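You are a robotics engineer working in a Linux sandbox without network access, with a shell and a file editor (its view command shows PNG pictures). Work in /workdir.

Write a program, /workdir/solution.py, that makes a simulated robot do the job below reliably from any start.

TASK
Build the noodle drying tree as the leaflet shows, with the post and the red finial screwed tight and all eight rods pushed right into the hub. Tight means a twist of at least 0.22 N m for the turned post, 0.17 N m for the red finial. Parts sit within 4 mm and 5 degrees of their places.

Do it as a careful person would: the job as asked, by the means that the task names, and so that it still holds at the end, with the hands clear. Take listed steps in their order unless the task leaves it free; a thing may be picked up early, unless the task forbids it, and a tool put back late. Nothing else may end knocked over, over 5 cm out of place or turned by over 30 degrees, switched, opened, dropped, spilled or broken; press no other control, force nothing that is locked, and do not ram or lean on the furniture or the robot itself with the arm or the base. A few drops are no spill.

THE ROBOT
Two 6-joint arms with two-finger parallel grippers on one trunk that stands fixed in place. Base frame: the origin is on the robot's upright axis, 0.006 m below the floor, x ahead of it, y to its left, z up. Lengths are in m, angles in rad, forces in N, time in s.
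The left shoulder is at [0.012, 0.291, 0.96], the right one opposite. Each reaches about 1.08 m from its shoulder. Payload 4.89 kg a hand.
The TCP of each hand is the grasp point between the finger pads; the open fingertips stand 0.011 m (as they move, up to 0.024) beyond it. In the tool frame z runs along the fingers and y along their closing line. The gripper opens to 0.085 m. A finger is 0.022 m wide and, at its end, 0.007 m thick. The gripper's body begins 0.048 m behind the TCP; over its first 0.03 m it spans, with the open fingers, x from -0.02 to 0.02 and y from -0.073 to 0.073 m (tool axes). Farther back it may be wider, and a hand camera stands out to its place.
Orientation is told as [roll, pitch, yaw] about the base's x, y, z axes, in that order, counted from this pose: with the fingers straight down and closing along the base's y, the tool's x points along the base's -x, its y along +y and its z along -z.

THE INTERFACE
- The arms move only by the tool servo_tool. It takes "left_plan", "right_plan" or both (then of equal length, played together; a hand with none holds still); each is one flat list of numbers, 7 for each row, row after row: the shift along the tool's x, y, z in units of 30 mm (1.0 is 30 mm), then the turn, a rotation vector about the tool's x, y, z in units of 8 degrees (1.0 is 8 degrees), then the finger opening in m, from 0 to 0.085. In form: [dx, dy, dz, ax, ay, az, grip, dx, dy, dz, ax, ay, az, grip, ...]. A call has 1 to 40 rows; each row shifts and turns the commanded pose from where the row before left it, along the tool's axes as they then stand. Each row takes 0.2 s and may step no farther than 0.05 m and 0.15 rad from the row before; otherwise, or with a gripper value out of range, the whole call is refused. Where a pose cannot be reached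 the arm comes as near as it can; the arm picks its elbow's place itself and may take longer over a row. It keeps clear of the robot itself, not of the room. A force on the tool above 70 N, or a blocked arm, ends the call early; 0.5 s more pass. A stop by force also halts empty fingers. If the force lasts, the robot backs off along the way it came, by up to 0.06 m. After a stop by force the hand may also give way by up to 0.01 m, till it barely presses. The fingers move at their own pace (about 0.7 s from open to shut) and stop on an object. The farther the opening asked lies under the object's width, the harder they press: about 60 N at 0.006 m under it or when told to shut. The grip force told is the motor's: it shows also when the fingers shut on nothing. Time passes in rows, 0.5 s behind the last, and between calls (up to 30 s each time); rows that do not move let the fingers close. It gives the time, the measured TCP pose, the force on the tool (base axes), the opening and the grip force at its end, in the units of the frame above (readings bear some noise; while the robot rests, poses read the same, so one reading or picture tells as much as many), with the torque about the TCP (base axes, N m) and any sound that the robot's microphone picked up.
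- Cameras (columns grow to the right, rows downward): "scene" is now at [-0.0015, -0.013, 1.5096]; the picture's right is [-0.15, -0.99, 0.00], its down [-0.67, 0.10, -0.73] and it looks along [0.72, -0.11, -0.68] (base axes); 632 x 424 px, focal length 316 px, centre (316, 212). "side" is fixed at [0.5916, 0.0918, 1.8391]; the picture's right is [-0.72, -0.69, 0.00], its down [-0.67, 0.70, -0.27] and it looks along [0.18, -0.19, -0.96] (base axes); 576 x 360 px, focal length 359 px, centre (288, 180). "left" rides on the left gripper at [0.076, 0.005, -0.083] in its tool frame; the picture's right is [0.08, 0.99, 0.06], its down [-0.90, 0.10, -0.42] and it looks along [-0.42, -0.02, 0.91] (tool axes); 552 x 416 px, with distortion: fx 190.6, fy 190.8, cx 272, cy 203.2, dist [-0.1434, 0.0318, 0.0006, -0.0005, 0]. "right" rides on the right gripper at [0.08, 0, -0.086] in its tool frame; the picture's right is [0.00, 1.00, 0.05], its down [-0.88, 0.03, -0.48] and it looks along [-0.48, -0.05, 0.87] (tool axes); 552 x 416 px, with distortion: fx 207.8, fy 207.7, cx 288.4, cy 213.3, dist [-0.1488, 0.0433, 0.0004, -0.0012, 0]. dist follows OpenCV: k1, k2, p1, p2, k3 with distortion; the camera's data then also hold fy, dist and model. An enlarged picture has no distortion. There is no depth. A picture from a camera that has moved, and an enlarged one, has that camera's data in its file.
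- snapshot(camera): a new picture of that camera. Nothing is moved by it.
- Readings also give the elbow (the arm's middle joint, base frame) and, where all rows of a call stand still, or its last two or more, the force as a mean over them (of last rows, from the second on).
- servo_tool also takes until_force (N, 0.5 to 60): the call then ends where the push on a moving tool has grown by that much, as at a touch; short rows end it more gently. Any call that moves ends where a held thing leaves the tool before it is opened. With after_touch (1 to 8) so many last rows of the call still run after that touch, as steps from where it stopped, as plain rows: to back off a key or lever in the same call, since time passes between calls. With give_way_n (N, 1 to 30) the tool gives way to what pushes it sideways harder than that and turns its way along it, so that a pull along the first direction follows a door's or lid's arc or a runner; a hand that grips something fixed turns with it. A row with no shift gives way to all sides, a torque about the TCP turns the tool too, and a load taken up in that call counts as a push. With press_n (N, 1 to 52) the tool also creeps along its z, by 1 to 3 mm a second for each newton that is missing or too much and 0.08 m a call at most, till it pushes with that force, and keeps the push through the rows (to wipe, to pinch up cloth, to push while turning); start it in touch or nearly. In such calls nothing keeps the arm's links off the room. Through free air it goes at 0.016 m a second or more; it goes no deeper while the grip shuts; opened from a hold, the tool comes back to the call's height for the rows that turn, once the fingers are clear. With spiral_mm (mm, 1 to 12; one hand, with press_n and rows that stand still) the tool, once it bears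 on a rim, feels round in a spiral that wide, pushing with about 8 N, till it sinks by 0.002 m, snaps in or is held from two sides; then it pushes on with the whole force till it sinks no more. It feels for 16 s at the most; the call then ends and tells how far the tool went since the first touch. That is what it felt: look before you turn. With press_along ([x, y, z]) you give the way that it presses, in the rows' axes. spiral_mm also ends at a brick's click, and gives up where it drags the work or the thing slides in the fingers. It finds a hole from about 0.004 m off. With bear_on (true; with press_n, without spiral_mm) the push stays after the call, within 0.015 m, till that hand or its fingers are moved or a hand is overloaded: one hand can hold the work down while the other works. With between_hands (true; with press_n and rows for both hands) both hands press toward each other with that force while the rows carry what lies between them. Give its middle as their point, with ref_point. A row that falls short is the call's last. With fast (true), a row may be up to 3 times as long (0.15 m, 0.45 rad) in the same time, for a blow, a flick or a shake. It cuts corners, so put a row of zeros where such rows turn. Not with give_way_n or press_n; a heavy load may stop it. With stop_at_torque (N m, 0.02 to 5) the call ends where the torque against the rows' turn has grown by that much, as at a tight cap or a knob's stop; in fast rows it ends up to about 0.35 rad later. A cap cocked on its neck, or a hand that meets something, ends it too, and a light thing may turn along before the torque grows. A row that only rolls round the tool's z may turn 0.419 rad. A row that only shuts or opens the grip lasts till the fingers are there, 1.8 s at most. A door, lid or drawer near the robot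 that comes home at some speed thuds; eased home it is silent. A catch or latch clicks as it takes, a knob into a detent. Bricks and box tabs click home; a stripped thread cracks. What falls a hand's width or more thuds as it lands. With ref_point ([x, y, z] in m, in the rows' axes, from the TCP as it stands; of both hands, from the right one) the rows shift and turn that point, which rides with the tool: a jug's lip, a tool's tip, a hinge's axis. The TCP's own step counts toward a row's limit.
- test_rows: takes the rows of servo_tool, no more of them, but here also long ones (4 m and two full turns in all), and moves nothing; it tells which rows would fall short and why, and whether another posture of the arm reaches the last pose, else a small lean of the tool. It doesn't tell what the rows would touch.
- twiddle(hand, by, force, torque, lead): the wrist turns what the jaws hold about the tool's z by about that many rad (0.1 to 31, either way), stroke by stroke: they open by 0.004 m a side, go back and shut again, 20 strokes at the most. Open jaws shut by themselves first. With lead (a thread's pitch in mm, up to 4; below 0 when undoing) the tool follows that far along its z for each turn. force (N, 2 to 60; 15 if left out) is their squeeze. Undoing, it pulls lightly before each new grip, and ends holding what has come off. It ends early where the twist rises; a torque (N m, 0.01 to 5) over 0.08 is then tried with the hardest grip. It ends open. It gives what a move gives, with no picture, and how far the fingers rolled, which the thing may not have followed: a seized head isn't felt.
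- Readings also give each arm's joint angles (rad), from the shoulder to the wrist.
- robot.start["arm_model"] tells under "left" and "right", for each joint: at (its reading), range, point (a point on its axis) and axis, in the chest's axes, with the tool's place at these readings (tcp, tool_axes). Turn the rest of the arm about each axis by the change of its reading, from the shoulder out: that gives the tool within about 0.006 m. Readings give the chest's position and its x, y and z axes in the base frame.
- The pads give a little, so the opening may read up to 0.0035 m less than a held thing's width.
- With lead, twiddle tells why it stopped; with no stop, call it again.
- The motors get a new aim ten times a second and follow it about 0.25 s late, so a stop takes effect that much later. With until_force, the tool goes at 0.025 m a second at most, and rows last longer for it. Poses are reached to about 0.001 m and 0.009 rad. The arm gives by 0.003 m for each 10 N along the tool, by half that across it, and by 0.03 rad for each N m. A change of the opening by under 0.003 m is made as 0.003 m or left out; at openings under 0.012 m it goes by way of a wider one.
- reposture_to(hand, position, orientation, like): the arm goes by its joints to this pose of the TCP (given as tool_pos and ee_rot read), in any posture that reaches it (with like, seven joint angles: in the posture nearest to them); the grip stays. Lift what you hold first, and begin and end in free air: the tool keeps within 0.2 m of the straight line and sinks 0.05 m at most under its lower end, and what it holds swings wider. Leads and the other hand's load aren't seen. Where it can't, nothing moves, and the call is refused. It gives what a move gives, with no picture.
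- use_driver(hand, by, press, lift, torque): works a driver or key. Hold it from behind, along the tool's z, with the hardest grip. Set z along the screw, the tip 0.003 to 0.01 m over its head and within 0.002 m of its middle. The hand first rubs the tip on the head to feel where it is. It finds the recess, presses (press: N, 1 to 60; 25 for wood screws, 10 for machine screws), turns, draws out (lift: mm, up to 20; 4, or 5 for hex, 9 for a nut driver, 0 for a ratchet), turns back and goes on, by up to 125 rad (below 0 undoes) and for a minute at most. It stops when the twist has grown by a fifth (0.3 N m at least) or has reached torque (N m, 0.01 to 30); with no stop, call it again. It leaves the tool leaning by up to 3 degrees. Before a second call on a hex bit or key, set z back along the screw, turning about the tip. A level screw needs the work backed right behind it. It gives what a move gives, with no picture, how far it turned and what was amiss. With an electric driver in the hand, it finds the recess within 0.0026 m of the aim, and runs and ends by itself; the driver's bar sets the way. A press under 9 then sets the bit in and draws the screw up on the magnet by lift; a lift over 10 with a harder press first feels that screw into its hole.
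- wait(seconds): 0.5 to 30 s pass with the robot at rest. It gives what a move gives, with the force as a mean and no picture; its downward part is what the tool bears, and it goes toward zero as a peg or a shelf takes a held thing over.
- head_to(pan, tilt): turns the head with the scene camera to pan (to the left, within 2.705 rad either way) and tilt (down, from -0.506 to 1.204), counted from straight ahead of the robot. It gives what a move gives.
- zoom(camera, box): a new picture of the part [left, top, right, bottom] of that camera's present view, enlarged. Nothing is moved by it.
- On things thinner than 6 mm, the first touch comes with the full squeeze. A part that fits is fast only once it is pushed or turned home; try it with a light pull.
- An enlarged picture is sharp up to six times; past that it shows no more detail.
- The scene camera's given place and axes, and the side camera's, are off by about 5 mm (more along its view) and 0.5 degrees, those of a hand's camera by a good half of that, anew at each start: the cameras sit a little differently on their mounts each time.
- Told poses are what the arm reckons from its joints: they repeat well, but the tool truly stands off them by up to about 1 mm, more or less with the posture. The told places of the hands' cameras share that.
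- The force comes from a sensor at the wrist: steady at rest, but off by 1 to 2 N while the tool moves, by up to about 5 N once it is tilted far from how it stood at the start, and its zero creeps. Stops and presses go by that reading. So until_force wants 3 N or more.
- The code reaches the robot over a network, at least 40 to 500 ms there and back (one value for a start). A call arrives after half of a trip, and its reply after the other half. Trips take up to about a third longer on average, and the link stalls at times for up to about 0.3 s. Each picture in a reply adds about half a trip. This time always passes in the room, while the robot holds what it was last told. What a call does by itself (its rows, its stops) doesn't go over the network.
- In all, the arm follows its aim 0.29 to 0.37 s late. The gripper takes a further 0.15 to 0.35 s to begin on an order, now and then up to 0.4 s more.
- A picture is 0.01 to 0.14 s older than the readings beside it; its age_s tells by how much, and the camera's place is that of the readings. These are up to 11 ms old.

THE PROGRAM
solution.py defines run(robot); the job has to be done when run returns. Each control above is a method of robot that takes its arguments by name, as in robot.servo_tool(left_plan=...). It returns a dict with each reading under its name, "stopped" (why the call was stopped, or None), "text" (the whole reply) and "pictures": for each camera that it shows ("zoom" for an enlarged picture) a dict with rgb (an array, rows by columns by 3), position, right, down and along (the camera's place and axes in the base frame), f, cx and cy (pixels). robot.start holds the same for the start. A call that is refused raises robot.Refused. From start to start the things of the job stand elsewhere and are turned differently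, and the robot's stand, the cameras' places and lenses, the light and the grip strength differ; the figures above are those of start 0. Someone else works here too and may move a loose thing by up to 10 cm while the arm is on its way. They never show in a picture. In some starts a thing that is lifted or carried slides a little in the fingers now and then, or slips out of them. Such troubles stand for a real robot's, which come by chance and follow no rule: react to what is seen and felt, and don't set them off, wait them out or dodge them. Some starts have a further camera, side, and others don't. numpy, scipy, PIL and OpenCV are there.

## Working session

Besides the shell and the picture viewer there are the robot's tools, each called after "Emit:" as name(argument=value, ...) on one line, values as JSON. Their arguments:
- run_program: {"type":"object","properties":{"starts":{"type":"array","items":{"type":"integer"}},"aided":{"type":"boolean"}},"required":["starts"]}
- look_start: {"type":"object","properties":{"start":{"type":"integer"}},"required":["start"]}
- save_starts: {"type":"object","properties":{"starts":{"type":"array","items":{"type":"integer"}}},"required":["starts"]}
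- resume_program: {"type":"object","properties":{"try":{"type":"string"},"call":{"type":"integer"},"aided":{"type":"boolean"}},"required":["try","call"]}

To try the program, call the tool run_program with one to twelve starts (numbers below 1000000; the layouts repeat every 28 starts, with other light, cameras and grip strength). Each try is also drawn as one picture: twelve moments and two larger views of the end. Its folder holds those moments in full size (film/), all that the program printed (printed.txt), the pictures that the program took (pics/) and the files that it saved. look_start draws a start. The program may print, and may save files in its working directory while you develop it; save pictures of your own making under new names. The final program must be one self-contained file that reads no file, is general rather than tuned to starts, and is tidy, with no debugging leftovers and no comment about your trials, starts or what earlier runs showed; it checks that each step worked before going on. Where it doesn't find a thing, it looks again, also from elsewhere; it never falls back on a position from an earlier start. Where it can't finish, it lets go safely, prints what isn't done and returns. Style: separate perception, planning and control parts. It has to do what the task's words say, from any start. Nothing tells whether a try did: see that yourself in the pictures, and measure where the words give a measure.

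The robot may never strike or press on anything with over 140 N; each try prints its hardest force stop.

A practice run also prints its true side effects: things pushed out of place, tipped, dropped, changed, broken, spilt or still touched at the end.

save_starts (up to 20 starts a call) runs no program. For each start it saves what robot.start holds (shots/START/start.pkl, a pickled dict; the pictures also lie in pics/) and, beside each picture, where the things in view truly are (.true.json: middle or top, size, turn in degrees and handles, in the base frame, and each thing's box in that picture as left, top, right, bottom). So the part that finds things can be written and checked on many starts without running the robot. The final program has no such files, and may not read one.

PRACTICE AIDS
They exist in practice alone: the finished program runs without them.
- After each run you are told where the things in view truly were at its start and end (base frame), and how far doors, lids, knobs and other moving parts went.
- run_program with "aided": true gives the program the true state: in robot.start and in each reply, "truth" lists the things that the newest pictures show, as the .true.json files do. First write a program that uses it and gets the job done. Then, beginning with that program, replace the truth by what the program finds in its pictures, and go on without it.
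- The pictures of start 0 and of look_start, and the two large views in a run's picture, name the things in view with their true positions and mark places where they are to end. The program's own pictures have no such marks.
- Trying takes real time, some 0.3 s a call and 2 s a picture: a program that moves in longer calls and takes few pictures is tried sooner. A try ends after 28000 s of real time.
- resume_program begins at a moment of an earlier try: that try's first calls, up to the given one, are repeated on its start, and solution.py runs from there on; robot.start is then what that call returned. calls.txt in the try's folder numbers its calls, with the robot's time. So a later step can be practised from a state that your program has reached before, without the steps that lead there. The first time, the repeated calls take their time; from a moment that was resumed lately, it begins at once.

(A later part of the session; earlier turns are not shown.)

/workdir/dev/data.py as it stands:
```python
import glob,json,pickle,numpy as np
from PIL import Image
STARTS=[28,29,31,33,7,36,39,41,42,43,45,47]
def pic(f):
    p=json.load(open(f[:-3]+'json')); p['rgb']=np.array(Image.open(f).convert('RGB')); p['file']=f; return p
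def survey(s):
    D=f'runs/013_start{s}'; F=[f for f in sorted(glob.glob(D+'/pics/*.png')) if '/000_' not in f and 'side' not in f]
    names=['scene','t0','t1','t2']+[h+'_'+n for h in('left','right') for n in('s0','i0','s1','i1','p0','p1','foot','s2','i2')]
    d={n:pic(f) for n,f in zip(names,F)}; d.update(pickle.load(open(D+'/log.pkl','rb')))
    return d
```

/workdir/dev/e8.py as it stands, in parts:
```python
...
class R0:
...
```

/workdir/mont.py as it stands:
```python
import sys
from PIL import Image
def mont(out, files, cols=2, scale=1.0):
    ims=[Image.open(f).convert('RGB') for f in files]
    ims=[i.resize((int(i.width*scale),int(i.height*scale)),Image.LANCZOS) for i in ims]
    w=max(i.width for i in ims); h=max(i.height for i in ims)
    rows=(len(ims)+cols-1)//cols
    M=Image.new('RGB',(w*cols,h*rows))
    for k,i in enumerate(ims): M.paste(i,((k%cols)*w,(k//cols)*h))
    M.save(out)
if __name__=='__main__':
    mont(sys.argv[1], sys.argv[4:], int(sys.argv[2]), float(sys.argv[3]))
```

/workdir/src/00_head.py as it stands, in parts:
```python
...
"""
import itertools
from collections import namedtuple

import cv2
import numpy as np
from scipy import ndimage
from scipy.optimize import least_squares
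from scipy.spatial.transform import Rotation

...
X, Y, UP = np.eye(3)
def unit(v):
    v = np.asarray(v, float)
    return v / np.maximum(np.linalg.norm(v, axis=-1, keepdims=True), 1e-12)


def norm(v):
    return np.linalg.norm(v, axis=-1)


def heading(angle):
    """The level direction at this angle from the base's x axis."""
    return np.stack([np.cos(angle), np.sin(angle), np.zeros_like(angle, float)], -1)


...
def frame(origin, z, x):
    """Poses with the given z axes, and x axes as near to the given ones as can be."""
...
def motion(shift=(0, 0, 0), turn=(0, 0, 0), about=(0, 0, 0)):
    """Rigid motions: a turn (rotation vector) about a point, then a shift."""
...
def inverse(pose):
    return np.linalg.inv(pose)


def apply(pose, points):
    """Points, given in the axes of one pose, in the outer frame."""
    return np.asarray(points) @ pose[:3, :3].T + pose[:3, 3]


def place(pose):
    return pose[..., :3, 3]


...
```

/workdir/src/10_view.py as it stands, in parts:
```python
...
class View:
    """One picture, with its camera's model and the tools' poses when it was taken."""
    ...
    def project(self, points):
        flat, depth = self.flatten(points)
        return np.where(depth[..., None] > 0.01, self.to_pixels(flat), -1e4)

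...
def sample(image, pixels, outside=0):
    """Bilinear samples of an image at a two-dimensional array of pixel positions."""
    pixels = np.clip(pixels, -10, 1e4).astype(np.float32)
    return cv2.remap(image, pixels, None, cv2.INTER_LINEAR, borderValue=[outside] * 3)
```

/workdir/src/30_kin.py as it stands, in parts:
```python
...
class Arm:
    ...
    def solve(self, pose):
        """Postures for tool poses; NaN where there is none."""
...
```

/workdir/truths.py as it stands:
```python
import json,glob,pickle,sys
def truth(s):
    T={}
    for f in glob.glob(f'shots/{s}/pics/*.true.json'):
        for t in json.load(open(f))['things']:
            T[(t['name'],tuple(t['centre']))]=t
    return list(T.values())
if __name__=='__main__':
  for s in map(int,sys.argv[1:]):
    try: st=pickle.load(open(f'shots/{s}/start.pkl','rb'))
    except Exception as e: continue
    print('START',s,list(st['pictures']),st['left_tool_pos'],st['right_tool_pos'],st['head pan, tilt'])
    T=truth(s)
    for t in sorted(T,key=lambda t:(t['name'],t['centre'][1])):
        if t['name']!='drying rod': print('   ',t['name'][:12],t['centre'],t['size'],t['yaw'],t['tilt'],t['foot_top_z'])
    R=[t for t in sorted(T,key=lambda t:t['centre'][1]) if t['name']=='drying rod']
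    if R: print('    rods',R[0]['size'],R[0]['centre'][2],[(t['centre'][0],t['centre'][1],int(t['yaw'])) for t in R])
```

View /workdir/tmp/a.png

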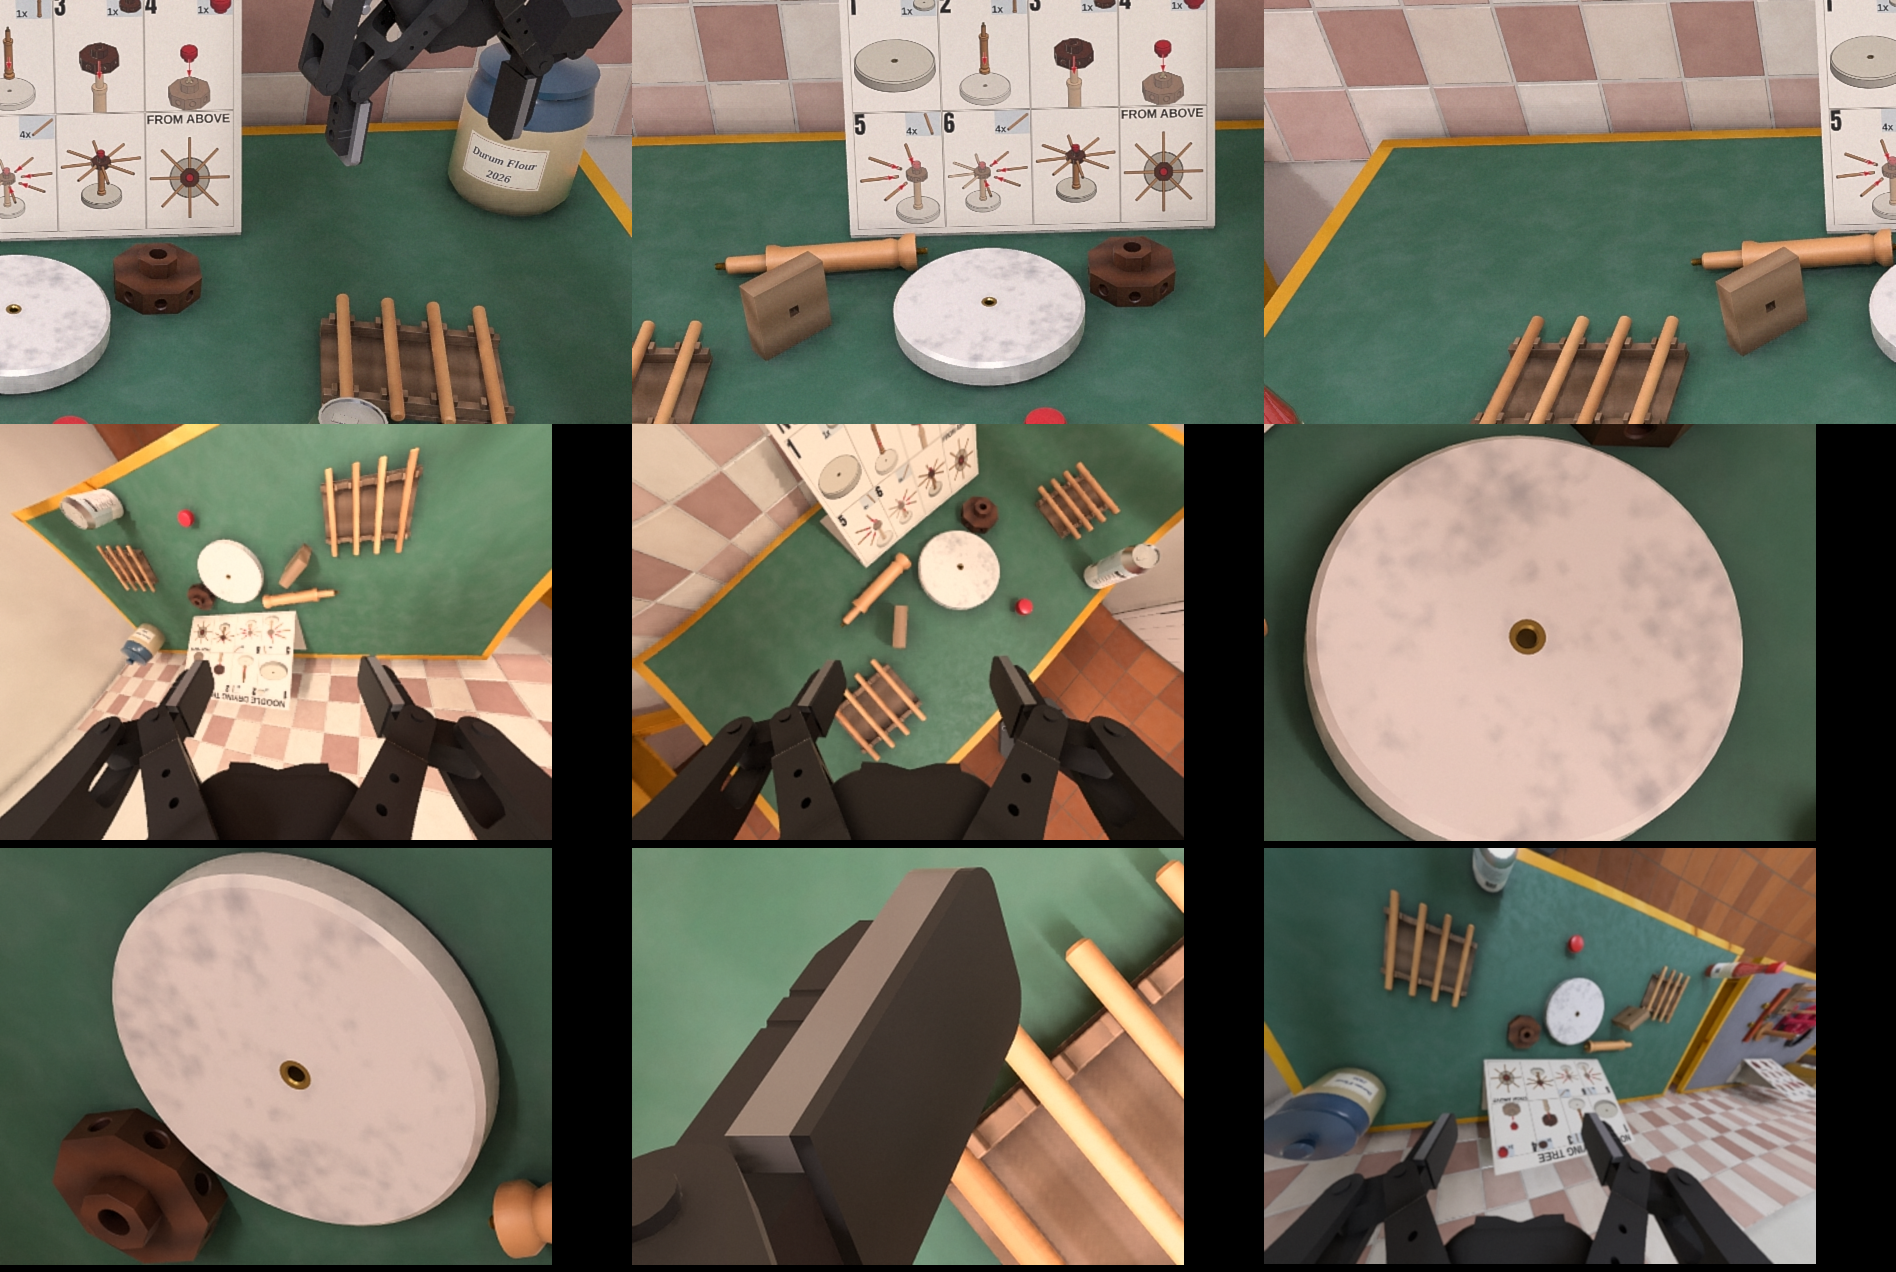

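```bash
cd /workdir && P() { echo runs/${1%/*}_start16/pics/${1#*/}.png; }; python3 mont.py tmp/a.png 4 0.75 $(for k in 004/009_left 004/016_zoom 004/021_right 004/022_zoom 004/038_right 004/039_zoom 004/041_zoom 007/108_right 007/109_zoom 007/111_zoom 007/132_right 007/133_zoom 007/135_zoom 008/168_left 008/171_zoom 009/173_zoom; do P $k; done)
```

```text
(no output)
```

View /workdir/tmp/a.png

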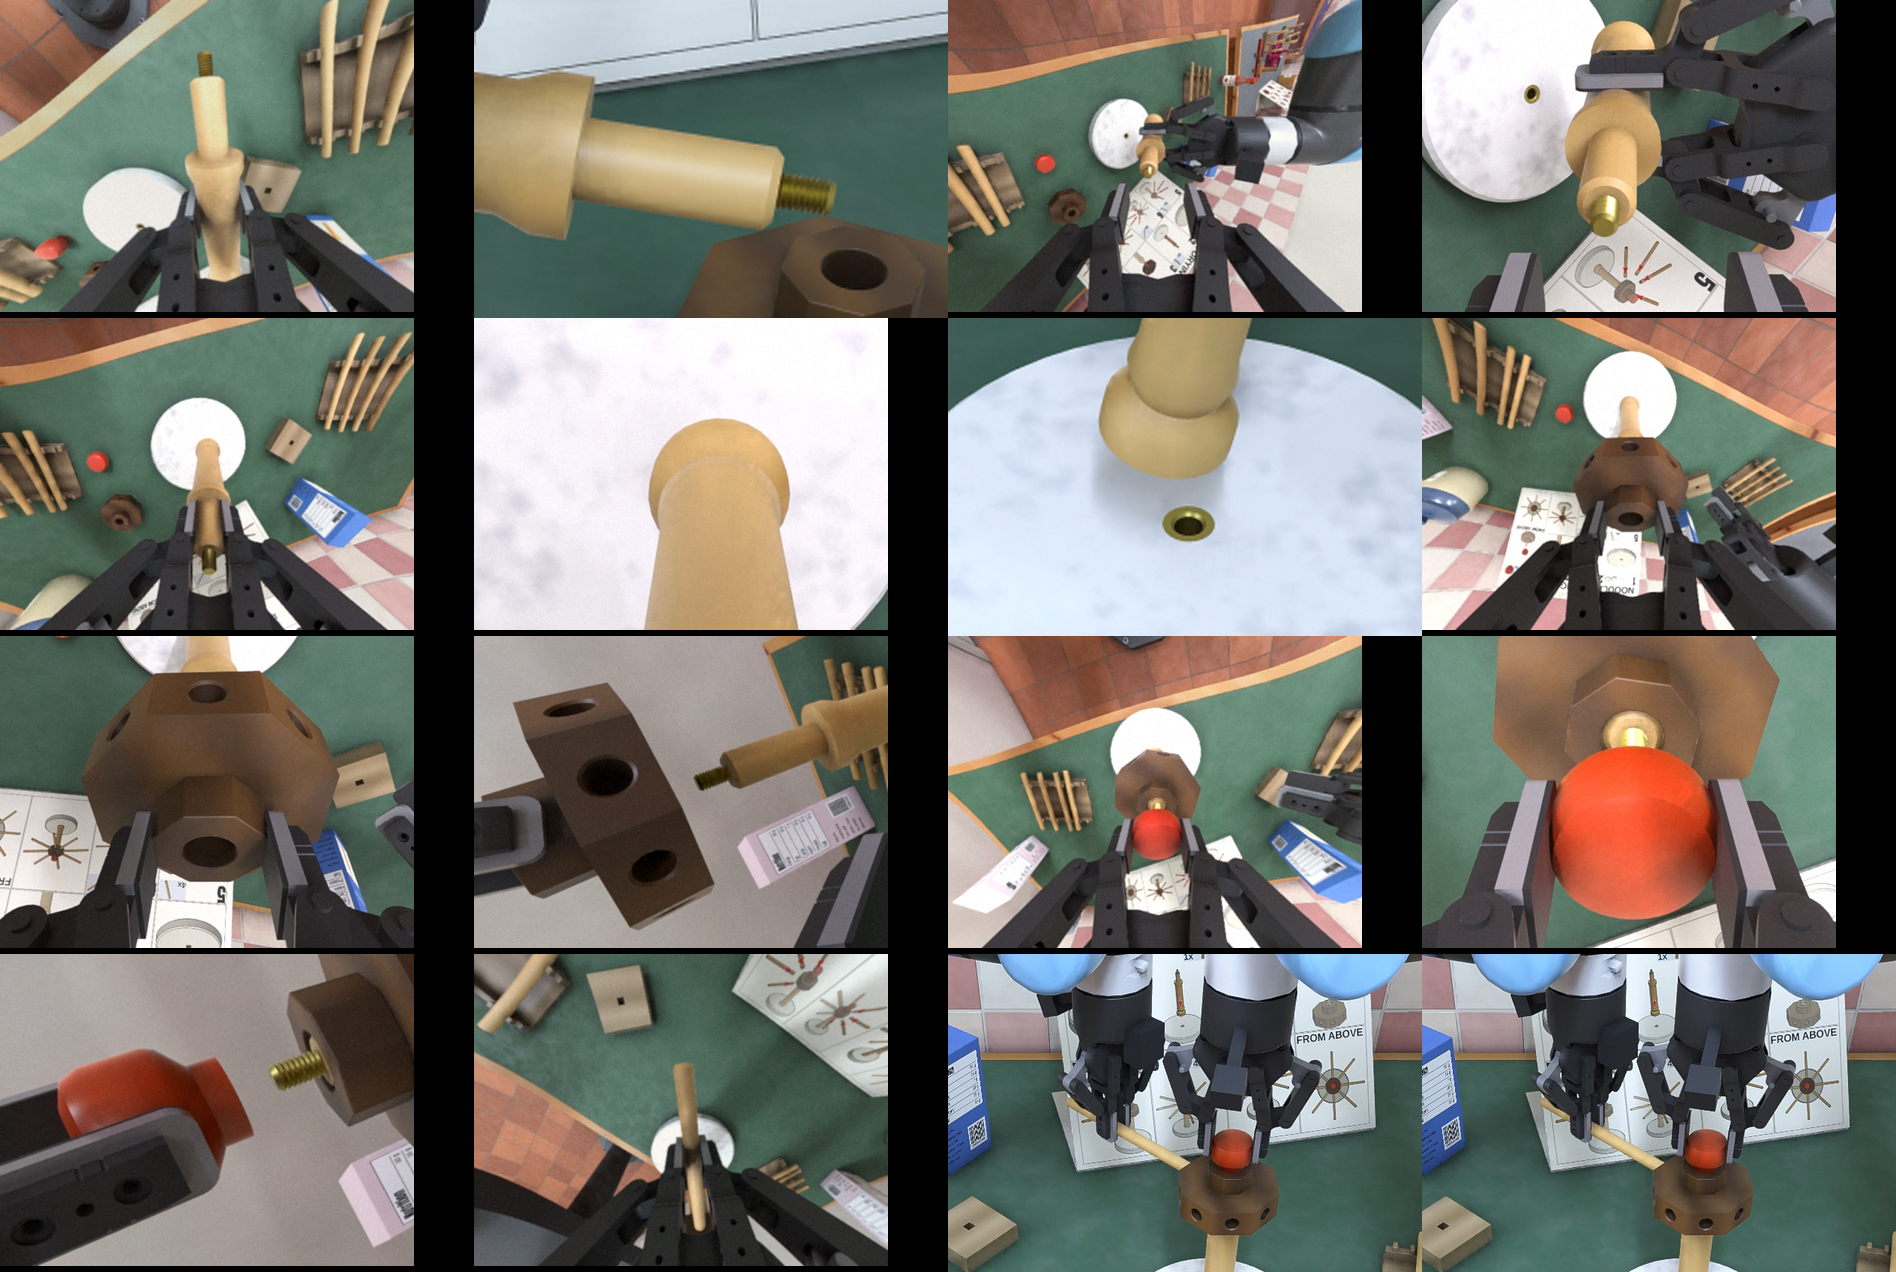

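```bash
cd /workdir
python3 - <<'E'
import sys; sys.path.insert(0,'dev')
from data import *
from truths import truth
for s in list(range(12))+list(range(13,20))+STARTS:
    T=truth(s) if s<20 else pickle.load(open(f'runs/013_start{s}/log.pkl','rb'))['truth']
    T=list({(t['name'],tuple(t['centre'])):t for t in T}.values())
    g=lambda n:[t for t in T if n in t['name']]
    if not g('foot'): continue
    f=g('foot')[0]; c=np.array(f['centre'][:2]); z=f['foot_top_z'][0]
    D=lambda t:'%.2f/%.2f'%tuple(np.linalg.norm(np.array(t['centre'][:2])-[.06,y]) for y in(.42,-.42))
    o=[(t['name'][:8],round(float(np.linalg.norm(np.array(t['centre'][:2])-c)),2),round(t['foot_top_z'][1]-z,2)) for t in T if t['foot_top_z'][1]-z>.09 and np.linalg.norm(np.array(t['centre'][:2])-c)<.36]
    print(s,*( [n+' '+D(g(n)[0]) for n in('foot','post','hub','finial') if g(n)] if s<20 else []),o)
E
```

```text
0 foot 0.88/0.81 post 1.06/1.13 hub 1.15/0.93 finial 0.98/0.75 []
1 foot 0.68/0.89 post 0.93/1.10 hub 0.97/0.94 finial 0.86/0.87 []
2 foot 0.81/0.81 post 1.02/1.08 hub 1.09/0.97 finial 0.94/0.76 []
3 foot 0.86/0.89 post 0.99/1.20 hub 1.00/0.87 finial 0.95/0.77 []
4 foot 0.72/0.86 post 0.92/1.10 hub 1.03/0.98 finial 0.82/0.75 []
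5 foot 0.82/0.89 post 1.02/1.10 hub 1.04/0.95 finial 0.95/0.83 []
6 foot 0.74/0.75 post 0.96/0.97 hub 0.98/0.91 finial 0.89/0.70 []
7 foot 0.71/0.91 post 0.85/1.24 hub 0.95/0.93 finial 0.77/0.84 []
8 foot 0.88/0.93 post 1.03/1.21 hub 1.08/1.06 finial 1.04/0.96 []
9 foot 0.75/0.78 post 0.91/1.09 hub 0.97/0.88 finial 0.90/0.76 []
10 foot 0.76/0.84 post 0.99/1.04 hub 0.99/0.91 finial 0.91/0.78 []
11 foot 1.08/0.87 post 1.11/1.05 hub 1.20/0.89 finial 0.94/0.70 []
13 foot 0.81/1.07 post 0.83/1.19 hub 0.96/1.00 finial 0.81/0.94 [('table sa', 0.24, 0.12)]
15 foot 0.77/0.98 post 0.91/1.22 hub 0.94/0.97 finial 0.84/0.87 [('plum tom', 0.34, 0.11)]
16 foot 0.75/0.94 post 0.66/1.00 hub 0.97/0.96 finial 0.85/0.82 [('long lif', 0.34, 0.17)]
17 foot 0.72/0.98 post 0.89/1.12 hub 0.95/1.03 finial 0.79/0.90 [('potato m', 0.33, 0.27)]
18 foot 0.73/0.92 post 0.94/1.18 hub 0.95/0.91 finial 0.78/0.73 []
19 foot 0.82/0.92 post 0.95/1.09 hub 1.02/0.97 finial 0.91/0.80 []
28 []
29 []
31 []
33 []
7 foot 0.71/0.91 post 0.85/1.24 hub 0.95/0.93 finial 0.77/0.84 []
36 []
39 []
41 []
42 []
43 []
45 []
47 []
```

```bash
cd /workdir && P() { echo runs/${1%/*}_start16/pics/${1#*/}.png; }; python3 mont.py tmp/a.png 3 1 $(for k in 004/014_zoom 004/018_zoom 004/024_zoom 007/122_zoom 007/126_zoom 008/155_zoom; do P $k; done)
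python3 - <<'E'
import sys; sys.path.insert(0,'dev')
from data import *
exec(open('src/00_head.py').read()+open('src/10_view.py').read())
np.set_printoptions(precision=2,suppress=True,linewidth=200)
def feat(c): c=np.log(c+6.); return np.array([c[0]-c[1],c[1]-c[2],c.mean()])
for s in STARTS[:12:2]:
    d=survey(s); T=d['truth']
    g=lambda n:[t for t in T if n in t['name']][0]
    for k in('scene','left_s1','right_s1'):
        v=View(d[k],'x',{},{}); out=[]
        for n,off,r in(('foot',[.04,0,.015],.02),('post',[0,0,0],.004),('hub',[-.025,0,0],.005),('finial',[0,0,.005],.004),('foot',[-.13,0,-.015],.01)):
            P=np.array(g(n)['centre'])+off+np.random.uniform(-r,r,(1,50,3))*[1,1,0]
            out.append(feat(np.median(sample(v.rgb,v.project(P))[0],0)))
        print(s,k[:5],out[0],*[o-out[0] for o in out[1:]])
E
```

```text
28 scene [0.08 0.01 5.31] [ 0.27  0.36 -0.51] [ 0.4   0.25 -1.29] [ 1.26 -0.12 -0.89] [-0.28  0.29 -0.94]
28 left_ [ 0.03 -0.02  5.45] [ 0.26  0.34 -0.39] [ 0.37  0.3  -1.37] [ 1.12 -0.04 -0.85] [-0.21  0.21 -0.83]
28 right [0.03 0.   5.47] [ 0.32  0.36 -0.55] [ 0.37  0.14 -1.17] [ 1.08 -0.21 -0.74] [-0.17  0.2  -0.71]
31 scene [-0.02 -0.04  5.4 ] [ 0.22  0.26 -0.32] [ 0.29  0.22 -1.36] [ 0.97  0.02 -0.83] [-0.28  0.22 -0.88]
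31 left_ [ 0.02 -0.03  5.38] [ 0.27  0.33 -0.38] [ 0.29  0.1  -1.18] [ 1.03 -0.01 -0.88] [-0.3   0.19 -0.74]
31 right [-0.04 -0.05  5.43] [ 0.2   0.2  -0.24] [ 0.17  0.05 -1.04] [ 0.82 -0.1  -0.69] [-0.25  0.17 -0.73]
7 scene [-0.07 -0.12  5.22] [ 0.26  0.31 -0.54] [ 0.29  0.2  -1.38] [ 1.09 -0.06 -0.9 ] [-0.25  0.11 -0.76]
7 left_ [ 0.07 -0.06  5.26] [ 0.24  0.27 -0.34] [ 0.26  0.13 -1.34] [ 0.95 -0.1  -0.73] [-0.23  0.09 -0.69]
7 right [ 0.   -0.03  5.49] [ 0.17  0.18 -0.2 ] [ 0.21  0.06 -1.19] [ 0.79 -0.1  -0.59] [-0.19  0.05 -0.61]
39 scene [0.05 0.   5.45] [ 0.16  0.26 -0.42] [ 0.53  0.32 -1.86] [ 1.05 -0.09 -0.84] [-0.35  0.11 -0.98]
39 left_ [0.09 0.11 5.47] [ 0.2   0.22 -0.21] [ 0.4   0.18 -1.2 ] [ 1.05 -0.2  -0.66] [-0.29  0.11 -0.79]
39 right [-0.   -0.04  5.39] [ 0.23  0.34 -0.24] [ 0.31  0.17 -1.06] [ 0.61 -0.06 -0.35] [-0.32  0.08 -0.75]
42 scene [ 0.05 -0.05  5.47] [ 0.29  0.43 -0.43] [ 0.44  0.29 -1.38] [ 1.32 -0.08 -0.85] [-0.26  0.21 -1.01]
42 left_ [-0.01 -0.02  5.39] [ 0.31  0.27 -0.3 ] [ 0.44  0.08 -1.24] [ 0.97 -0.27 -0.59] [-0.19  0.21 -0.9 ]
42 right [-0.    0.    5.56] [ 0.21  0.29 -0.25] [ 0.15 -0.01 -0.51] [ 0.31 -0.14 -0.16] [-0.26  0.16 -0.75]
45 scene [ 0.02 -0.01  5.45] [ 0.29  0.32 -0.34] [ 0.4   0.2  -1.42] [ 1.35 -0.32 -0.8 ] [-0.38  0.4  -0.97]
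45 left_ [-0.01  0.02  5.43] [ 0.18  0.26 -0.22] [ 0.29  0.21 -1.27] [ 1.   -0.05 -0.78] [-0.29  0.25 -0.77]
45 right [-0.02  0.    5.55] [ 0.22  0.33 -0.43] [ 0.22  0.11 -1.3 ] [ 0.95 -0.14 -0.75] [-0.32  0.3  -0.77]
```

View /workdir/tmp/a.png

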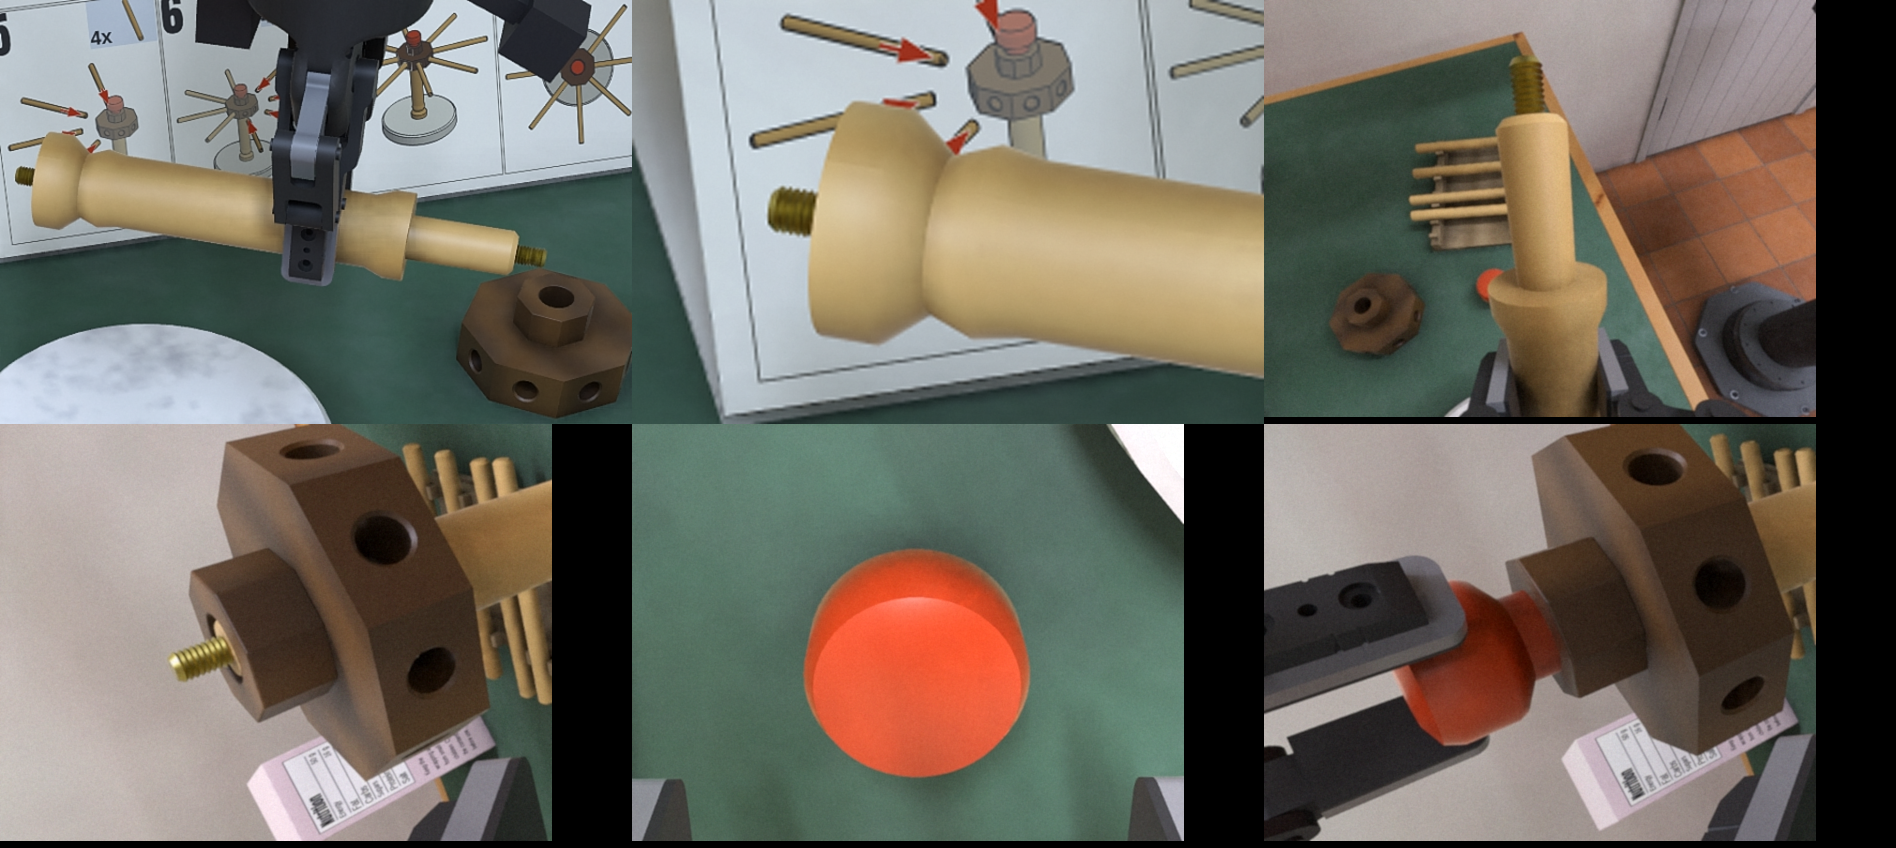

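```bash
cd /workdir && python3 - <<'E'
s=open('src/00_head.py').read()
s=s.replace("import itertools\nfrom collections import namedtuple\n","from collections import namedtuple\nfrom functools import cached_property\n").replace("from scipy.optimize import least_squares\n","")
s+='''def ramp(value, zero, one):
    """Goes from 0 to 1 as the value goes from `zero` to `one`."""
    return np.clip((value - zero) / (one - zero), 0, 1)


'''
open('src/00_head.py','w').write(s)
E
cat > src/05_parts.py <<'E'
# ======================================================================================
# The kit
# ======================================================================================

# Rings are (height, radius) in mm from bottom to top, for a kit of size 1.
# Pinches are the heights at which the fingers can take the part.
Kind = namedtuple("Kind", "colour sides rings pinches")
KINDS = {
    "foot": Kind("white", 96, [(0, 95), (27, 95), (30, 91)], []),
    "post": Kind("wood", 32, [(0, 3.7), (10, 3.7), (10, 20), (21, 20), (30, 15), (38, 16), (152, 14),
                              (160, 18), (166, 18), (166, 9), (208.5, 9), (210, 7.5), (210, 3.7), (222, 3.7)],
                 [50, 62, 74, 86, 98, 110, 122, 136, 181, 192]),
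    "hub": Kind("walnut", 8, [(0, 43.8), (26, 43.8), (26, 19), (44, 19)], [35]),
    "finial": Kind("red", 32, [(0, 11), (7, 11), (14, 19), (22, 19), (30, 15)], [18]),
    "rod": Kind("wood", 24, [(0, 5), (1.5, 6), (168.5, 6), (170, 5)], [60, 85, 110, 160]),
}


class Shape:
    """A turned or eight-sided body round the z axis, with its middle at the origin."""

    def __init__(self, name, size):
        self.name, self.size, self.kind = name, size, KINDS[name]
        self.colour = self.kind.colour
        rings = np.array(self.kind.rings) * size / 1000
        self.half = rings[-1, 0] / 2
        self.heights, self.radii = rings[:, 0] - self.half, rings[:, 1]
        self.radius = self.radii.max()
        self.extent = np.hypot(self.heights, self.radii).max()
        step = 2 * np.pi / self.kind.sides
        corners = heading((np.arange(self.kind.sides) + 0.5) * step) / np.cos(step / 2)
        self.mesh = (np.pad(self.radii, 1)[:, None, None] * corners
                     + np.pad(self.heights, 1, "edge")[:, None, None] * UP)
        onward = np.roll(self.mesh, -1, 1)
        self.normals = np.cross(onward[1:] - self.mesh[:-1], self.mesh[1:] - onward[:-1])

    def level(self, millimetres):
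        """The z coordinate of a height as given in the table of kinds."""
        return np.asarray(millimetres) * self.size / 1000 - self.half

    def radius_at(self, z):
        return np.interp(z, self.heights, self.radii, 0, 0)

    def off_axis(self, points):
        x, y = np.abs(points[..., 0]), np.abs(points[..., 1])
        return np.maximum(np.maximum(x, y), (x + y) / np.sqrt(2)) if self.kind.sides == 8 else np.hypot(x, y)

    def outline(self, eye, count):
        """Points on the outer contour as seen from the eye, and their outward directions."""
        lit = (np.sum(self.normals * (eye - self.mesh[:-1]), -1) > 0).astype(int)
        sense = np.concatenate([lit[1:] - lit[:-1], lit - np.roll(lit, 1, 1)])
        starts = np.concatenate([self.mesh[1:-1], self.mesh[1:]])[sense != 0]
        spans = np.concatenate([np.roll(self.mesh, -1, 1)[1:-1], self.mesh[:-1]])[sense != 0] - starts
        points, outward = along_edges(starts, spans, np.cross(spans, unit(eye - starts)) * sense[sense != 0, None], count)
        depths = np.geomspace(0.001, 2 * self.extent, 16)
        sight = points + 0.0007 * outward + np.r_[depths, -depths][:, None, None] * unit(eye - points)
        outer = np.all(self.off_axis(sight) >= self.radius_at(sight[..., 2]), 0)
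        return points[outer], outward[outer]


def along_edges(starts, spans, outward, count):
    """Points spread over edges in proportion to the lengths of their outward vectors."""
    ends = np.r_[0, np.cumsum(norm(outward))]
    at = np.interp((np.arange(count) + 0.5) / count * ends[-1], ends, np.arange(len(ends)))
    edge = at.astype(int)
    return starts[edge] + (at - edge)[:, None] * spans[edge], unit(outward[edge])


class Part:
    """A shape with its pose: in the base frame, or in the tool frame of the hand that holds it."""

    def __init__(self, shape, pose, hand=None):
        self.shape, self.pose, self.hand = shape, pose, hand

    def where(self, tools):
        return tools[self.hand] @ self.pose if self.hand else self.pose


E
cat > src/10_view.py <<'E'
# ======================================================================================
# Perception
# ======================================================================================

class Lens:
    """What is learnt about a camera: how it sits against its told pose, and how it shows white."""

    def __init__(self):
        self.pose, self.white = np.eye(4), np.ones(3)


class View:
    """One picture with its camera's model, and the robot's tools and body (as balls) at that time."""

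    def __init__(self, picture, lens, tools=None, balls=np.zeros((0, 4))):
        self.lens, self.tools, self.balls = lens, tools, balls
        self.rgb = cv2.GaussianBlur((picture["rgb"] / lens.white).astype(np.float32), (0, 0), 0.7)
        self.size = np.array(self.rgb.shape[1::-1])
        self.pose = frame(picture["position"], picture["along"], picture["right"])
        self.focal = np.array([picture["f"], picture.get("fy", picture["f"])])
        self.centre = np.array([picture["cx"], picture["cy"]]) - 0.5
        self.dist = picture.get("dist")

    @property
    def eye(self):
        return place(self.pose @ self.lens.pose)

    def to_pixels(self, flat):
        if self.dist is not None:
            k1, k2, p1, p2, k3 = self.dist
            x, y = flat[..., 0], flat[..., 1]
            r2 = np.minimum(x * x + y * y, 6.0)
            radial = 1 + r2 * (k1 + r2 * (k2 + r2 * k3))
            flat = np.stack([x * radial + 2 * p1 * x * y + p2 * (r2 + 2 * x * x),
                             y * radial + 2 * p2 * x * y + p1 * (r2 + 2 * y * y)], -1)
        return flat * self.focal + self.centre

    def project(self, points):
        local = apply(inverse(self.pose @ self.lens.pose), points)
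        depth = local[..., 2:]
        return np.where(depth > 0.01, self.to_pixels(local[..., :2] / np.maximum(depth, 0.01)), -1e4)

    def frames(self, points):
        pixels = self.project(points)
        return np.all((pixels >= 2) & (pixels <= self.size - 3), -1)

    def shows(self, points):
        """Which of the points are in the picture and not behind the robot."""
        return self.frames(points) & ~hidden(points, self.eye, self.balls)

    def colours_at(self, points):
        return sample(self.rgb, self.project(points))


def hidden(points, eye, balls):
    """Which of the points lie behind one of the balls (x, y, z, radius)."""
    centres = balls[:, :3] - eye
    depth = np.clip(unit(points - eye) @ centres.T, 0, norm(points - eye)[..., None])
    crossed = norm(centres) ** 2 + depth * (depth - 2 * unit(points - eye) @ centres.T) < balls[:, 3] ** 2
    return np.any(crossed & (norm(centres) > balls[:, 3] + 0.015), -1)


def sample(image, pixels):
    """Bilinear samples of an image at a two-dimensional array of pixel positions; zero outside."""
    return cv2.remap(image, np.clip(pixels, -10, 1e4).astype(np.float32), None, cv2.INTER_LINEAR)


def likeness(colour, rgb):
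    """How well pixels match the hue of a material, from 0 to 1."""
    red, green, blue = np.moveaxis(np.log(rgb + 6), -1, 0)
    redness, warmth = red - green, red - blue
    if colour == "green":
        return ramp(redness, -0.04, -0.12) * ramp(green - blue, -0.16, -0.08)
    if colour == "red":
        return ramp(redness, 0.35, 0.65)
    if colour in ("wood", "walnut"):
        return ramp(warmth, 0.05, 0.22) * ramp(redness, -0.04, 0.04) * ramp(redness, 0.85, 0.6)
    neutral = ramp(np.abs(redness), 0.22, 0.1) * ramp(np.abs(warmth), 0.4, 0.22)
    return neutral * ramp(green, 4.0, 4.6) if colour == "white" else neutral


E
cat > src/12_fit.py <<'E'
Edges = namedtuple("Edges", "points pixels normals spread visible")


def find_edges(part, view, reach):
    """Looks across the part's expected outline, up to `reach` to either side, for its edges."""
    pose = part.where(view.tools)
    local, outward = part.shape.outline(apply(inverse(pose), view.eye), 240)
    shown = view.shows(apply(pose, local))
    local, outward = local[shown], outward[shown]
    if len(local) < 8:
        return None
    pixels = view.project(apply(pose, local))
    per_metre = (view.project(apply(pose, local + 1e-4 * outward)) - pixels) / 1e-4
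    normals = unit(per_metre)
    span = np.maximum(reach * norm(per_metre), 2.5)[:, None]
    step = np.maximum(span / 20, 0.7)
    offsets = step * np.arange(-24, 25)
    across = pixels[:, None] + offsets[..., None] * normals[:, None]
    sideways = normals[:, None, ::-1] * [1, -1]
    colours = np.mean([sample(view.rgb, across + shift * sideways) for shift in (-1.2, 0, 1.2)], 0)
    own = likeness(part.shape.colour, colours)
    change = np.sqrt(colours[:, 2:] + 6) - np.sqrt(colours[:, :-2] + 6)
    contrast = norm(change - 0.6 * change.mean(-1, keepdims=True))
    before, middle, after = contrast[:, 2:-4], contrast[:, 3:-3], contrast[:, 4:-2]
    offsets = offsets[:, 4:-4]
    score = (np.sqrt(ramp(middle, 0.15, 1.5)) * own[:, 1:-7] * (1 - 0.6 * own[:, 7:-1])
             * (middle >= before) * (middle > after) * (np.abs(offsets) <= span) * (1 - 0.5 * (offsets / span) ** 2)
             * np.all((across[:, 4:-4] > 1.5) & (across[:, 4:-4] < view.size - 2.5), -1))
    best = np.arange(len(local)), score.argmax(1)
    peak = 0.5 * (after[best] - before[best]) / np.maximum(2 * middle[best] - before[best] - after[best], 1e-6)
    found = score[best] > 0.1
    pixels = pixels + (offsets[best] + peak * step[:, 0])[:, None] * normals
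    spread = np.hypot(0.35, 0.00012 * norm(per_metre))
    return Edges(local[found], pixels[found], normals[found], spread[found], len(local))


def edge_errors(part, view, edges):
    offsets = view.project(apply(part.where(view.tools), edges.points)) - edges.pixels
    return np.sum(offsets * edges.normals, -1) / edges.spread


class Freedom:
    """How far a pose may be off: the spreads of its shifts and turns in a frame, and of its size."""

    def __init__(self, owner, shift, turn, axes=np.eye(4), growth=0.0):
        self.owner, self.axes, self.start = owner, axes, inverse(axes) @ owner.pose
        self.spreads = np.r_[np.broadcast_to(shift, 3), np.broadcast_to(turn, 3), growth]

    def set(self, values):
        step = values * self.spreads
        growth = np.diag([1 + step[6]] * 3 + [1])
        self.owner.pose = self.axes @ motion(step[:3], step[3:6]) @ growth @ self.start


def fit(sightings, freedoms, reach):
    """Moves the free poses till the outlines lie on the edges in the pictures.

    Sightings are (part, view) pairs. Returns for each the share of its visible outline that matches.
    """
    values = np.zeros((len(freedoms), 7))
    free = np.nonzero([freedom.spreads for freedom in freedoms])
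    for reach in np.geomspace(reach, 0.0006, 3 + int(np.log2(reach / 0.001))):
        found = [(part, view, find_edges(part, view, reach)) for part, view in sightings]

        def errors():
            return np.concatenate([[0.0]] + [edge_errors(*item) for item in found if item[2]])

        error, slopes = errors(), []
        for i, j in zip(*free):
            freedoms[i].set(values[i] + 0.01 * np.eye(7)[j])
            slopes.append((errors() - error) / 0.01)
            freedoms[i].set(values[i])
        slopes, step = np.array(slopes), np.zeros(len(slopes))
        for tolerance in np.geomspace(1 + np.percentile(np.abs(error), 85), 1.5, 8):
            weighted = slopes * 0.15 / (1 + ((error + step @ slopes) / tolerance) ** 2) ** 1.5
            step = -np.linalg.solve(weighted @ slopes.T + np.eye(len(step)), weighted @ error + values[free])
        values[free] += step
        for freedom, row in zip(freedoms, values):
            freedom.set(row)
    return [np.sum(np.abs(edge_errors(*item)) < 3) / max(item[2].visible, 40) if item[2] else 0.0 for item in found]


E
cat > dev/env.py <<'E'
import sys,glob,time; sys.path.insert(0,'/workdir'); sys.path.insert(0,'/workdir/dev')
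from data import *
for _f in sorted(glob.glob('/workdir/src/*.py')): exec(compile(open(_f).read(),_f,'exec'))
np.set_printoptions(precision=4,suppress=True,linewidth=200)
def draw(view,parts,crop=None,size=460,edges=True):
    im=np.clip(view.rgb,0,255).astype(np.uint8); P=[]
    for p in parts:
        T=p.where(view.tools); P.append(view.project(apply(T,p.shape.outline(apply(inverse(T),view.eye),240)[0])))
    A=np.concatenate(P) if P else None
    lo,hi=(np.clip(A.min(0)-12,0,view.size-20).astype(int),np.clip(A.max(0)+12,20,view.size).astype(int)) if crop and P else (np.zeros(2,int),view.size)
    k=size/(hi-lo).max(); im=cv2.resize(im[lo[1]:hi[1],lo[0]:hi[0]],None,fx=k,fy=k,interpolation=cv2.INTER_CUBIC)
    dot=lambda q,c:cv2.circle(im,tuple(int(x) for x in np.clip(((q-lo+.5)*k-.5)*8,-1e5,1e5)),7,c,-1,cv2.LINE_AA,3)
    for p,Q in zip(parts,P):
        for q in Q: dot(q,(255,0,255))
        e=find_edges(p,view,.0006) if edges else None
        if e:
            for q in view.project(apply(p.where(view.tools),e.points))[np.abs(edge_errors(p,view,e))<3]: dot(q,(0,255,255))
    return im
def sheet(ims,cols=4,f='/workdir/tmp/a.png'):
    h=max(i.shape[0] for i in ims); w=max(i.shape[1] for i in ims); M=np.zeros((h*-(-len(ims)//cols),w*min(cols,len(ims)),3),np.uint8)
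    for k,i in enumerate(ims):
        if i.ndim==2: i=np.dstack([np.clip(i*255,0,255)]*3)
        M[k//cols*h:k//cols*h+i.shape[0],k%cols*w:k%cols*w+i.shape[1]]=i
    Image.fromarray(M).save(f)
def old(k): return View(pic('/workdir/runs/%s_start16/pics/%s.png'%tuple(k.split('/'))),Lens())
def ray(v,px): return unit(np.r_[(np.array(px)-v.centre)/v.focal,1])@v.pose[:3,:3].T
E
cat > dev/prof.py <<'E'
from env import *
from scipy.optimize import least_squares
S=1.039
def init(name,v,a,b,dz=0):
    sh=Shape(name,S); ra,rb=ray(v,a),ray(v,b); d=np.sqrt((2*sh.half)**2-dz**2)/norm(ra-rb)
    A,B=v.eye+ra*d,v.eye+rb*(d-dz); return Part(sh,frame((A+B)/2,B-A,v.eye-A))
def F(p): return Freedom(p,.02,.2,p.pose)
out=[]
def tune(name,sight,fr,mk,x0,sig):
    x=np.array(x0,float)
    for it in range(6):
        KINDS[name]=KINDS[name]._replace(rings=mk(x))
        for p,v in sight: p.shape=Shape(name,S)
        c=fit(sight,fr(),.004 if it else .01)
        E=[find_edges(p,v,.002 if it<3 else .001) for p,v in sight]; R0=np.array(mk(x))
        # attach points to profile segments
        att=[]
        for (p,v),e in zip(sight,E):
            q=np.c_[(e.points[:,2]+p.shape.half),p.shape.off_axis(e.points)]*1000/S
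            d=np.diff(R0,axis=0); t=np.clip(((q[:,None]-R0[:-1])*d).sum(-1)/(d*d).sum(-1),0,1)
            k=norm(R0[:-1]+t[...,None]*d-q[:,None]).argmin(1); att.append((k,t[np.arange(len(k)),k][:,None],q))
        fs=fr()
        def res(y):
            D=np.array(mk(y[:len(x)]))-R0; r=[]
            for f,row in zip(fs,y[len(x):].reshape(-1,7)): f.set(row)
            for (p,v),e,(k,t,q) in zip(sight,E,att):
                dd=D[k]*(1-t)+D[k+1]*t; P=e.points.copy(); P[:,:2]*=1+dd[:,1:]/q[:,1:]; P[:,2]+=dd[:,0]*S/1000
                r.append(edge_errors(p,v,e._replace(points=P)))
            r=np.concatenate(r); r=np.sign(r)*np.sqrt(2*np.log1p(r*r/2))
            return np.r_[r,(y[:len(x)]-x0)/sig,y[len(x):]]
        x=least_squares(res,np.r_[x,np.zeros(7*len(fs))],max_nfev=15).x[:len(x)]
    print(name,np.round(mk(x),2).tolist(),np.round(c,2))
    for p,v in sight: out.append(draw(v,[p],1))
v=old('004/014_zoom'); p=init('post',v,(16,175),(545,257)); V=[v,old('004/016_zoom'),old('004/018_zoom')]
fit([(p,v)],[F(p)],.01)
tune('post',[(p,w) for w in V],lambda:[F(p)],lambda x:[(0,x[0]),(x[1],x[0]),(x[1],x[2]),(x[3],x[2]),(x[4],x[5]),(x[6],x[7]),(x[8],x[9]),(x[10],x[11]),(x[12],x[11]),(x[12],x[13]),(x[14],x[13]),(x[15],x[16]),(x[15],x[0]),(222,x[0])],[3.7,10,20,21,30,15,38,16,152,14,160,18,166,9,208.5,210,7.5],2)
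sight=[]
for k,a,b,dz in(('007/111_zoom',(250,200),(50,280),0),('007/122_zoom',(400,150),(222,225),.012),('008/155_zoom',(440,130),(275,200),.012),('007/109_zoom',(280,160),(280,284),.036)):
    v=old(k); sight.append((init('hub',v,a,b,dz),v)); best=None
    p=sight[-1][0]; T=p.pose
    for a in np.arange(0,.78,.13):
        p.pose=T@motion(turn=[0,0,a]); c=fit(sight[-1:],[F(p)],.012)[0]
        if best is None or c>best[0]: best=c,p.pose
    p.pose=best[1]
tune('hub',sight,lambda:[F(p) for p,v in sight],lambda x:[(0,43.8),(x[0],43.8),(x[0],x[1]),(x[2],x[1])],[26,19,44],2)
sight=[]
for k,a,b,dz in(('007/135_zoom',(310,195),(100,270),0),('007/126_zoom',(285,190),(285,262),.027),('007/133_zoom',(285,190),(285,300),.024)):
    v=old(k); sight.append((init('finial',v,a,b,dz),v))
tune('finial',sight,lambda:[F(p) for p,v in sight],lambda x:[(0,x[0]),(x[1],x[0]),(x[2],19),(x[3],19),(30,x[4])],[11,7,14,22,15],2)
sheet(out)
E
python3 dev/prof.py
```

```text
post [[0.0, 3.44], [11.76, 3.44], [11.76, 19.88], [21.37, 19.88], [27.86, 14.96], [36.2, 14.91], [150.52, 14.98], [158.72, 17.97], [166.66, 17.97], [166.66, 9.05], [208.71, 9.05], [210.1, 8.12], [210.1, 3.44], [222.0, 3.44]] [0.84 0.97 0.86]
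hub [[0.0, 43.8], [25.81, 43.8], [25.81, 18.72], [43.7, 18.72]] [0.86 0.98 0.89 0.1 ]
finial [[0.0, 11.27], [6.19, 11.27], [11.25, 19.0], [24.52, 19.0], [30.0, 16.77]] [0.55 0.85 0.92]
```

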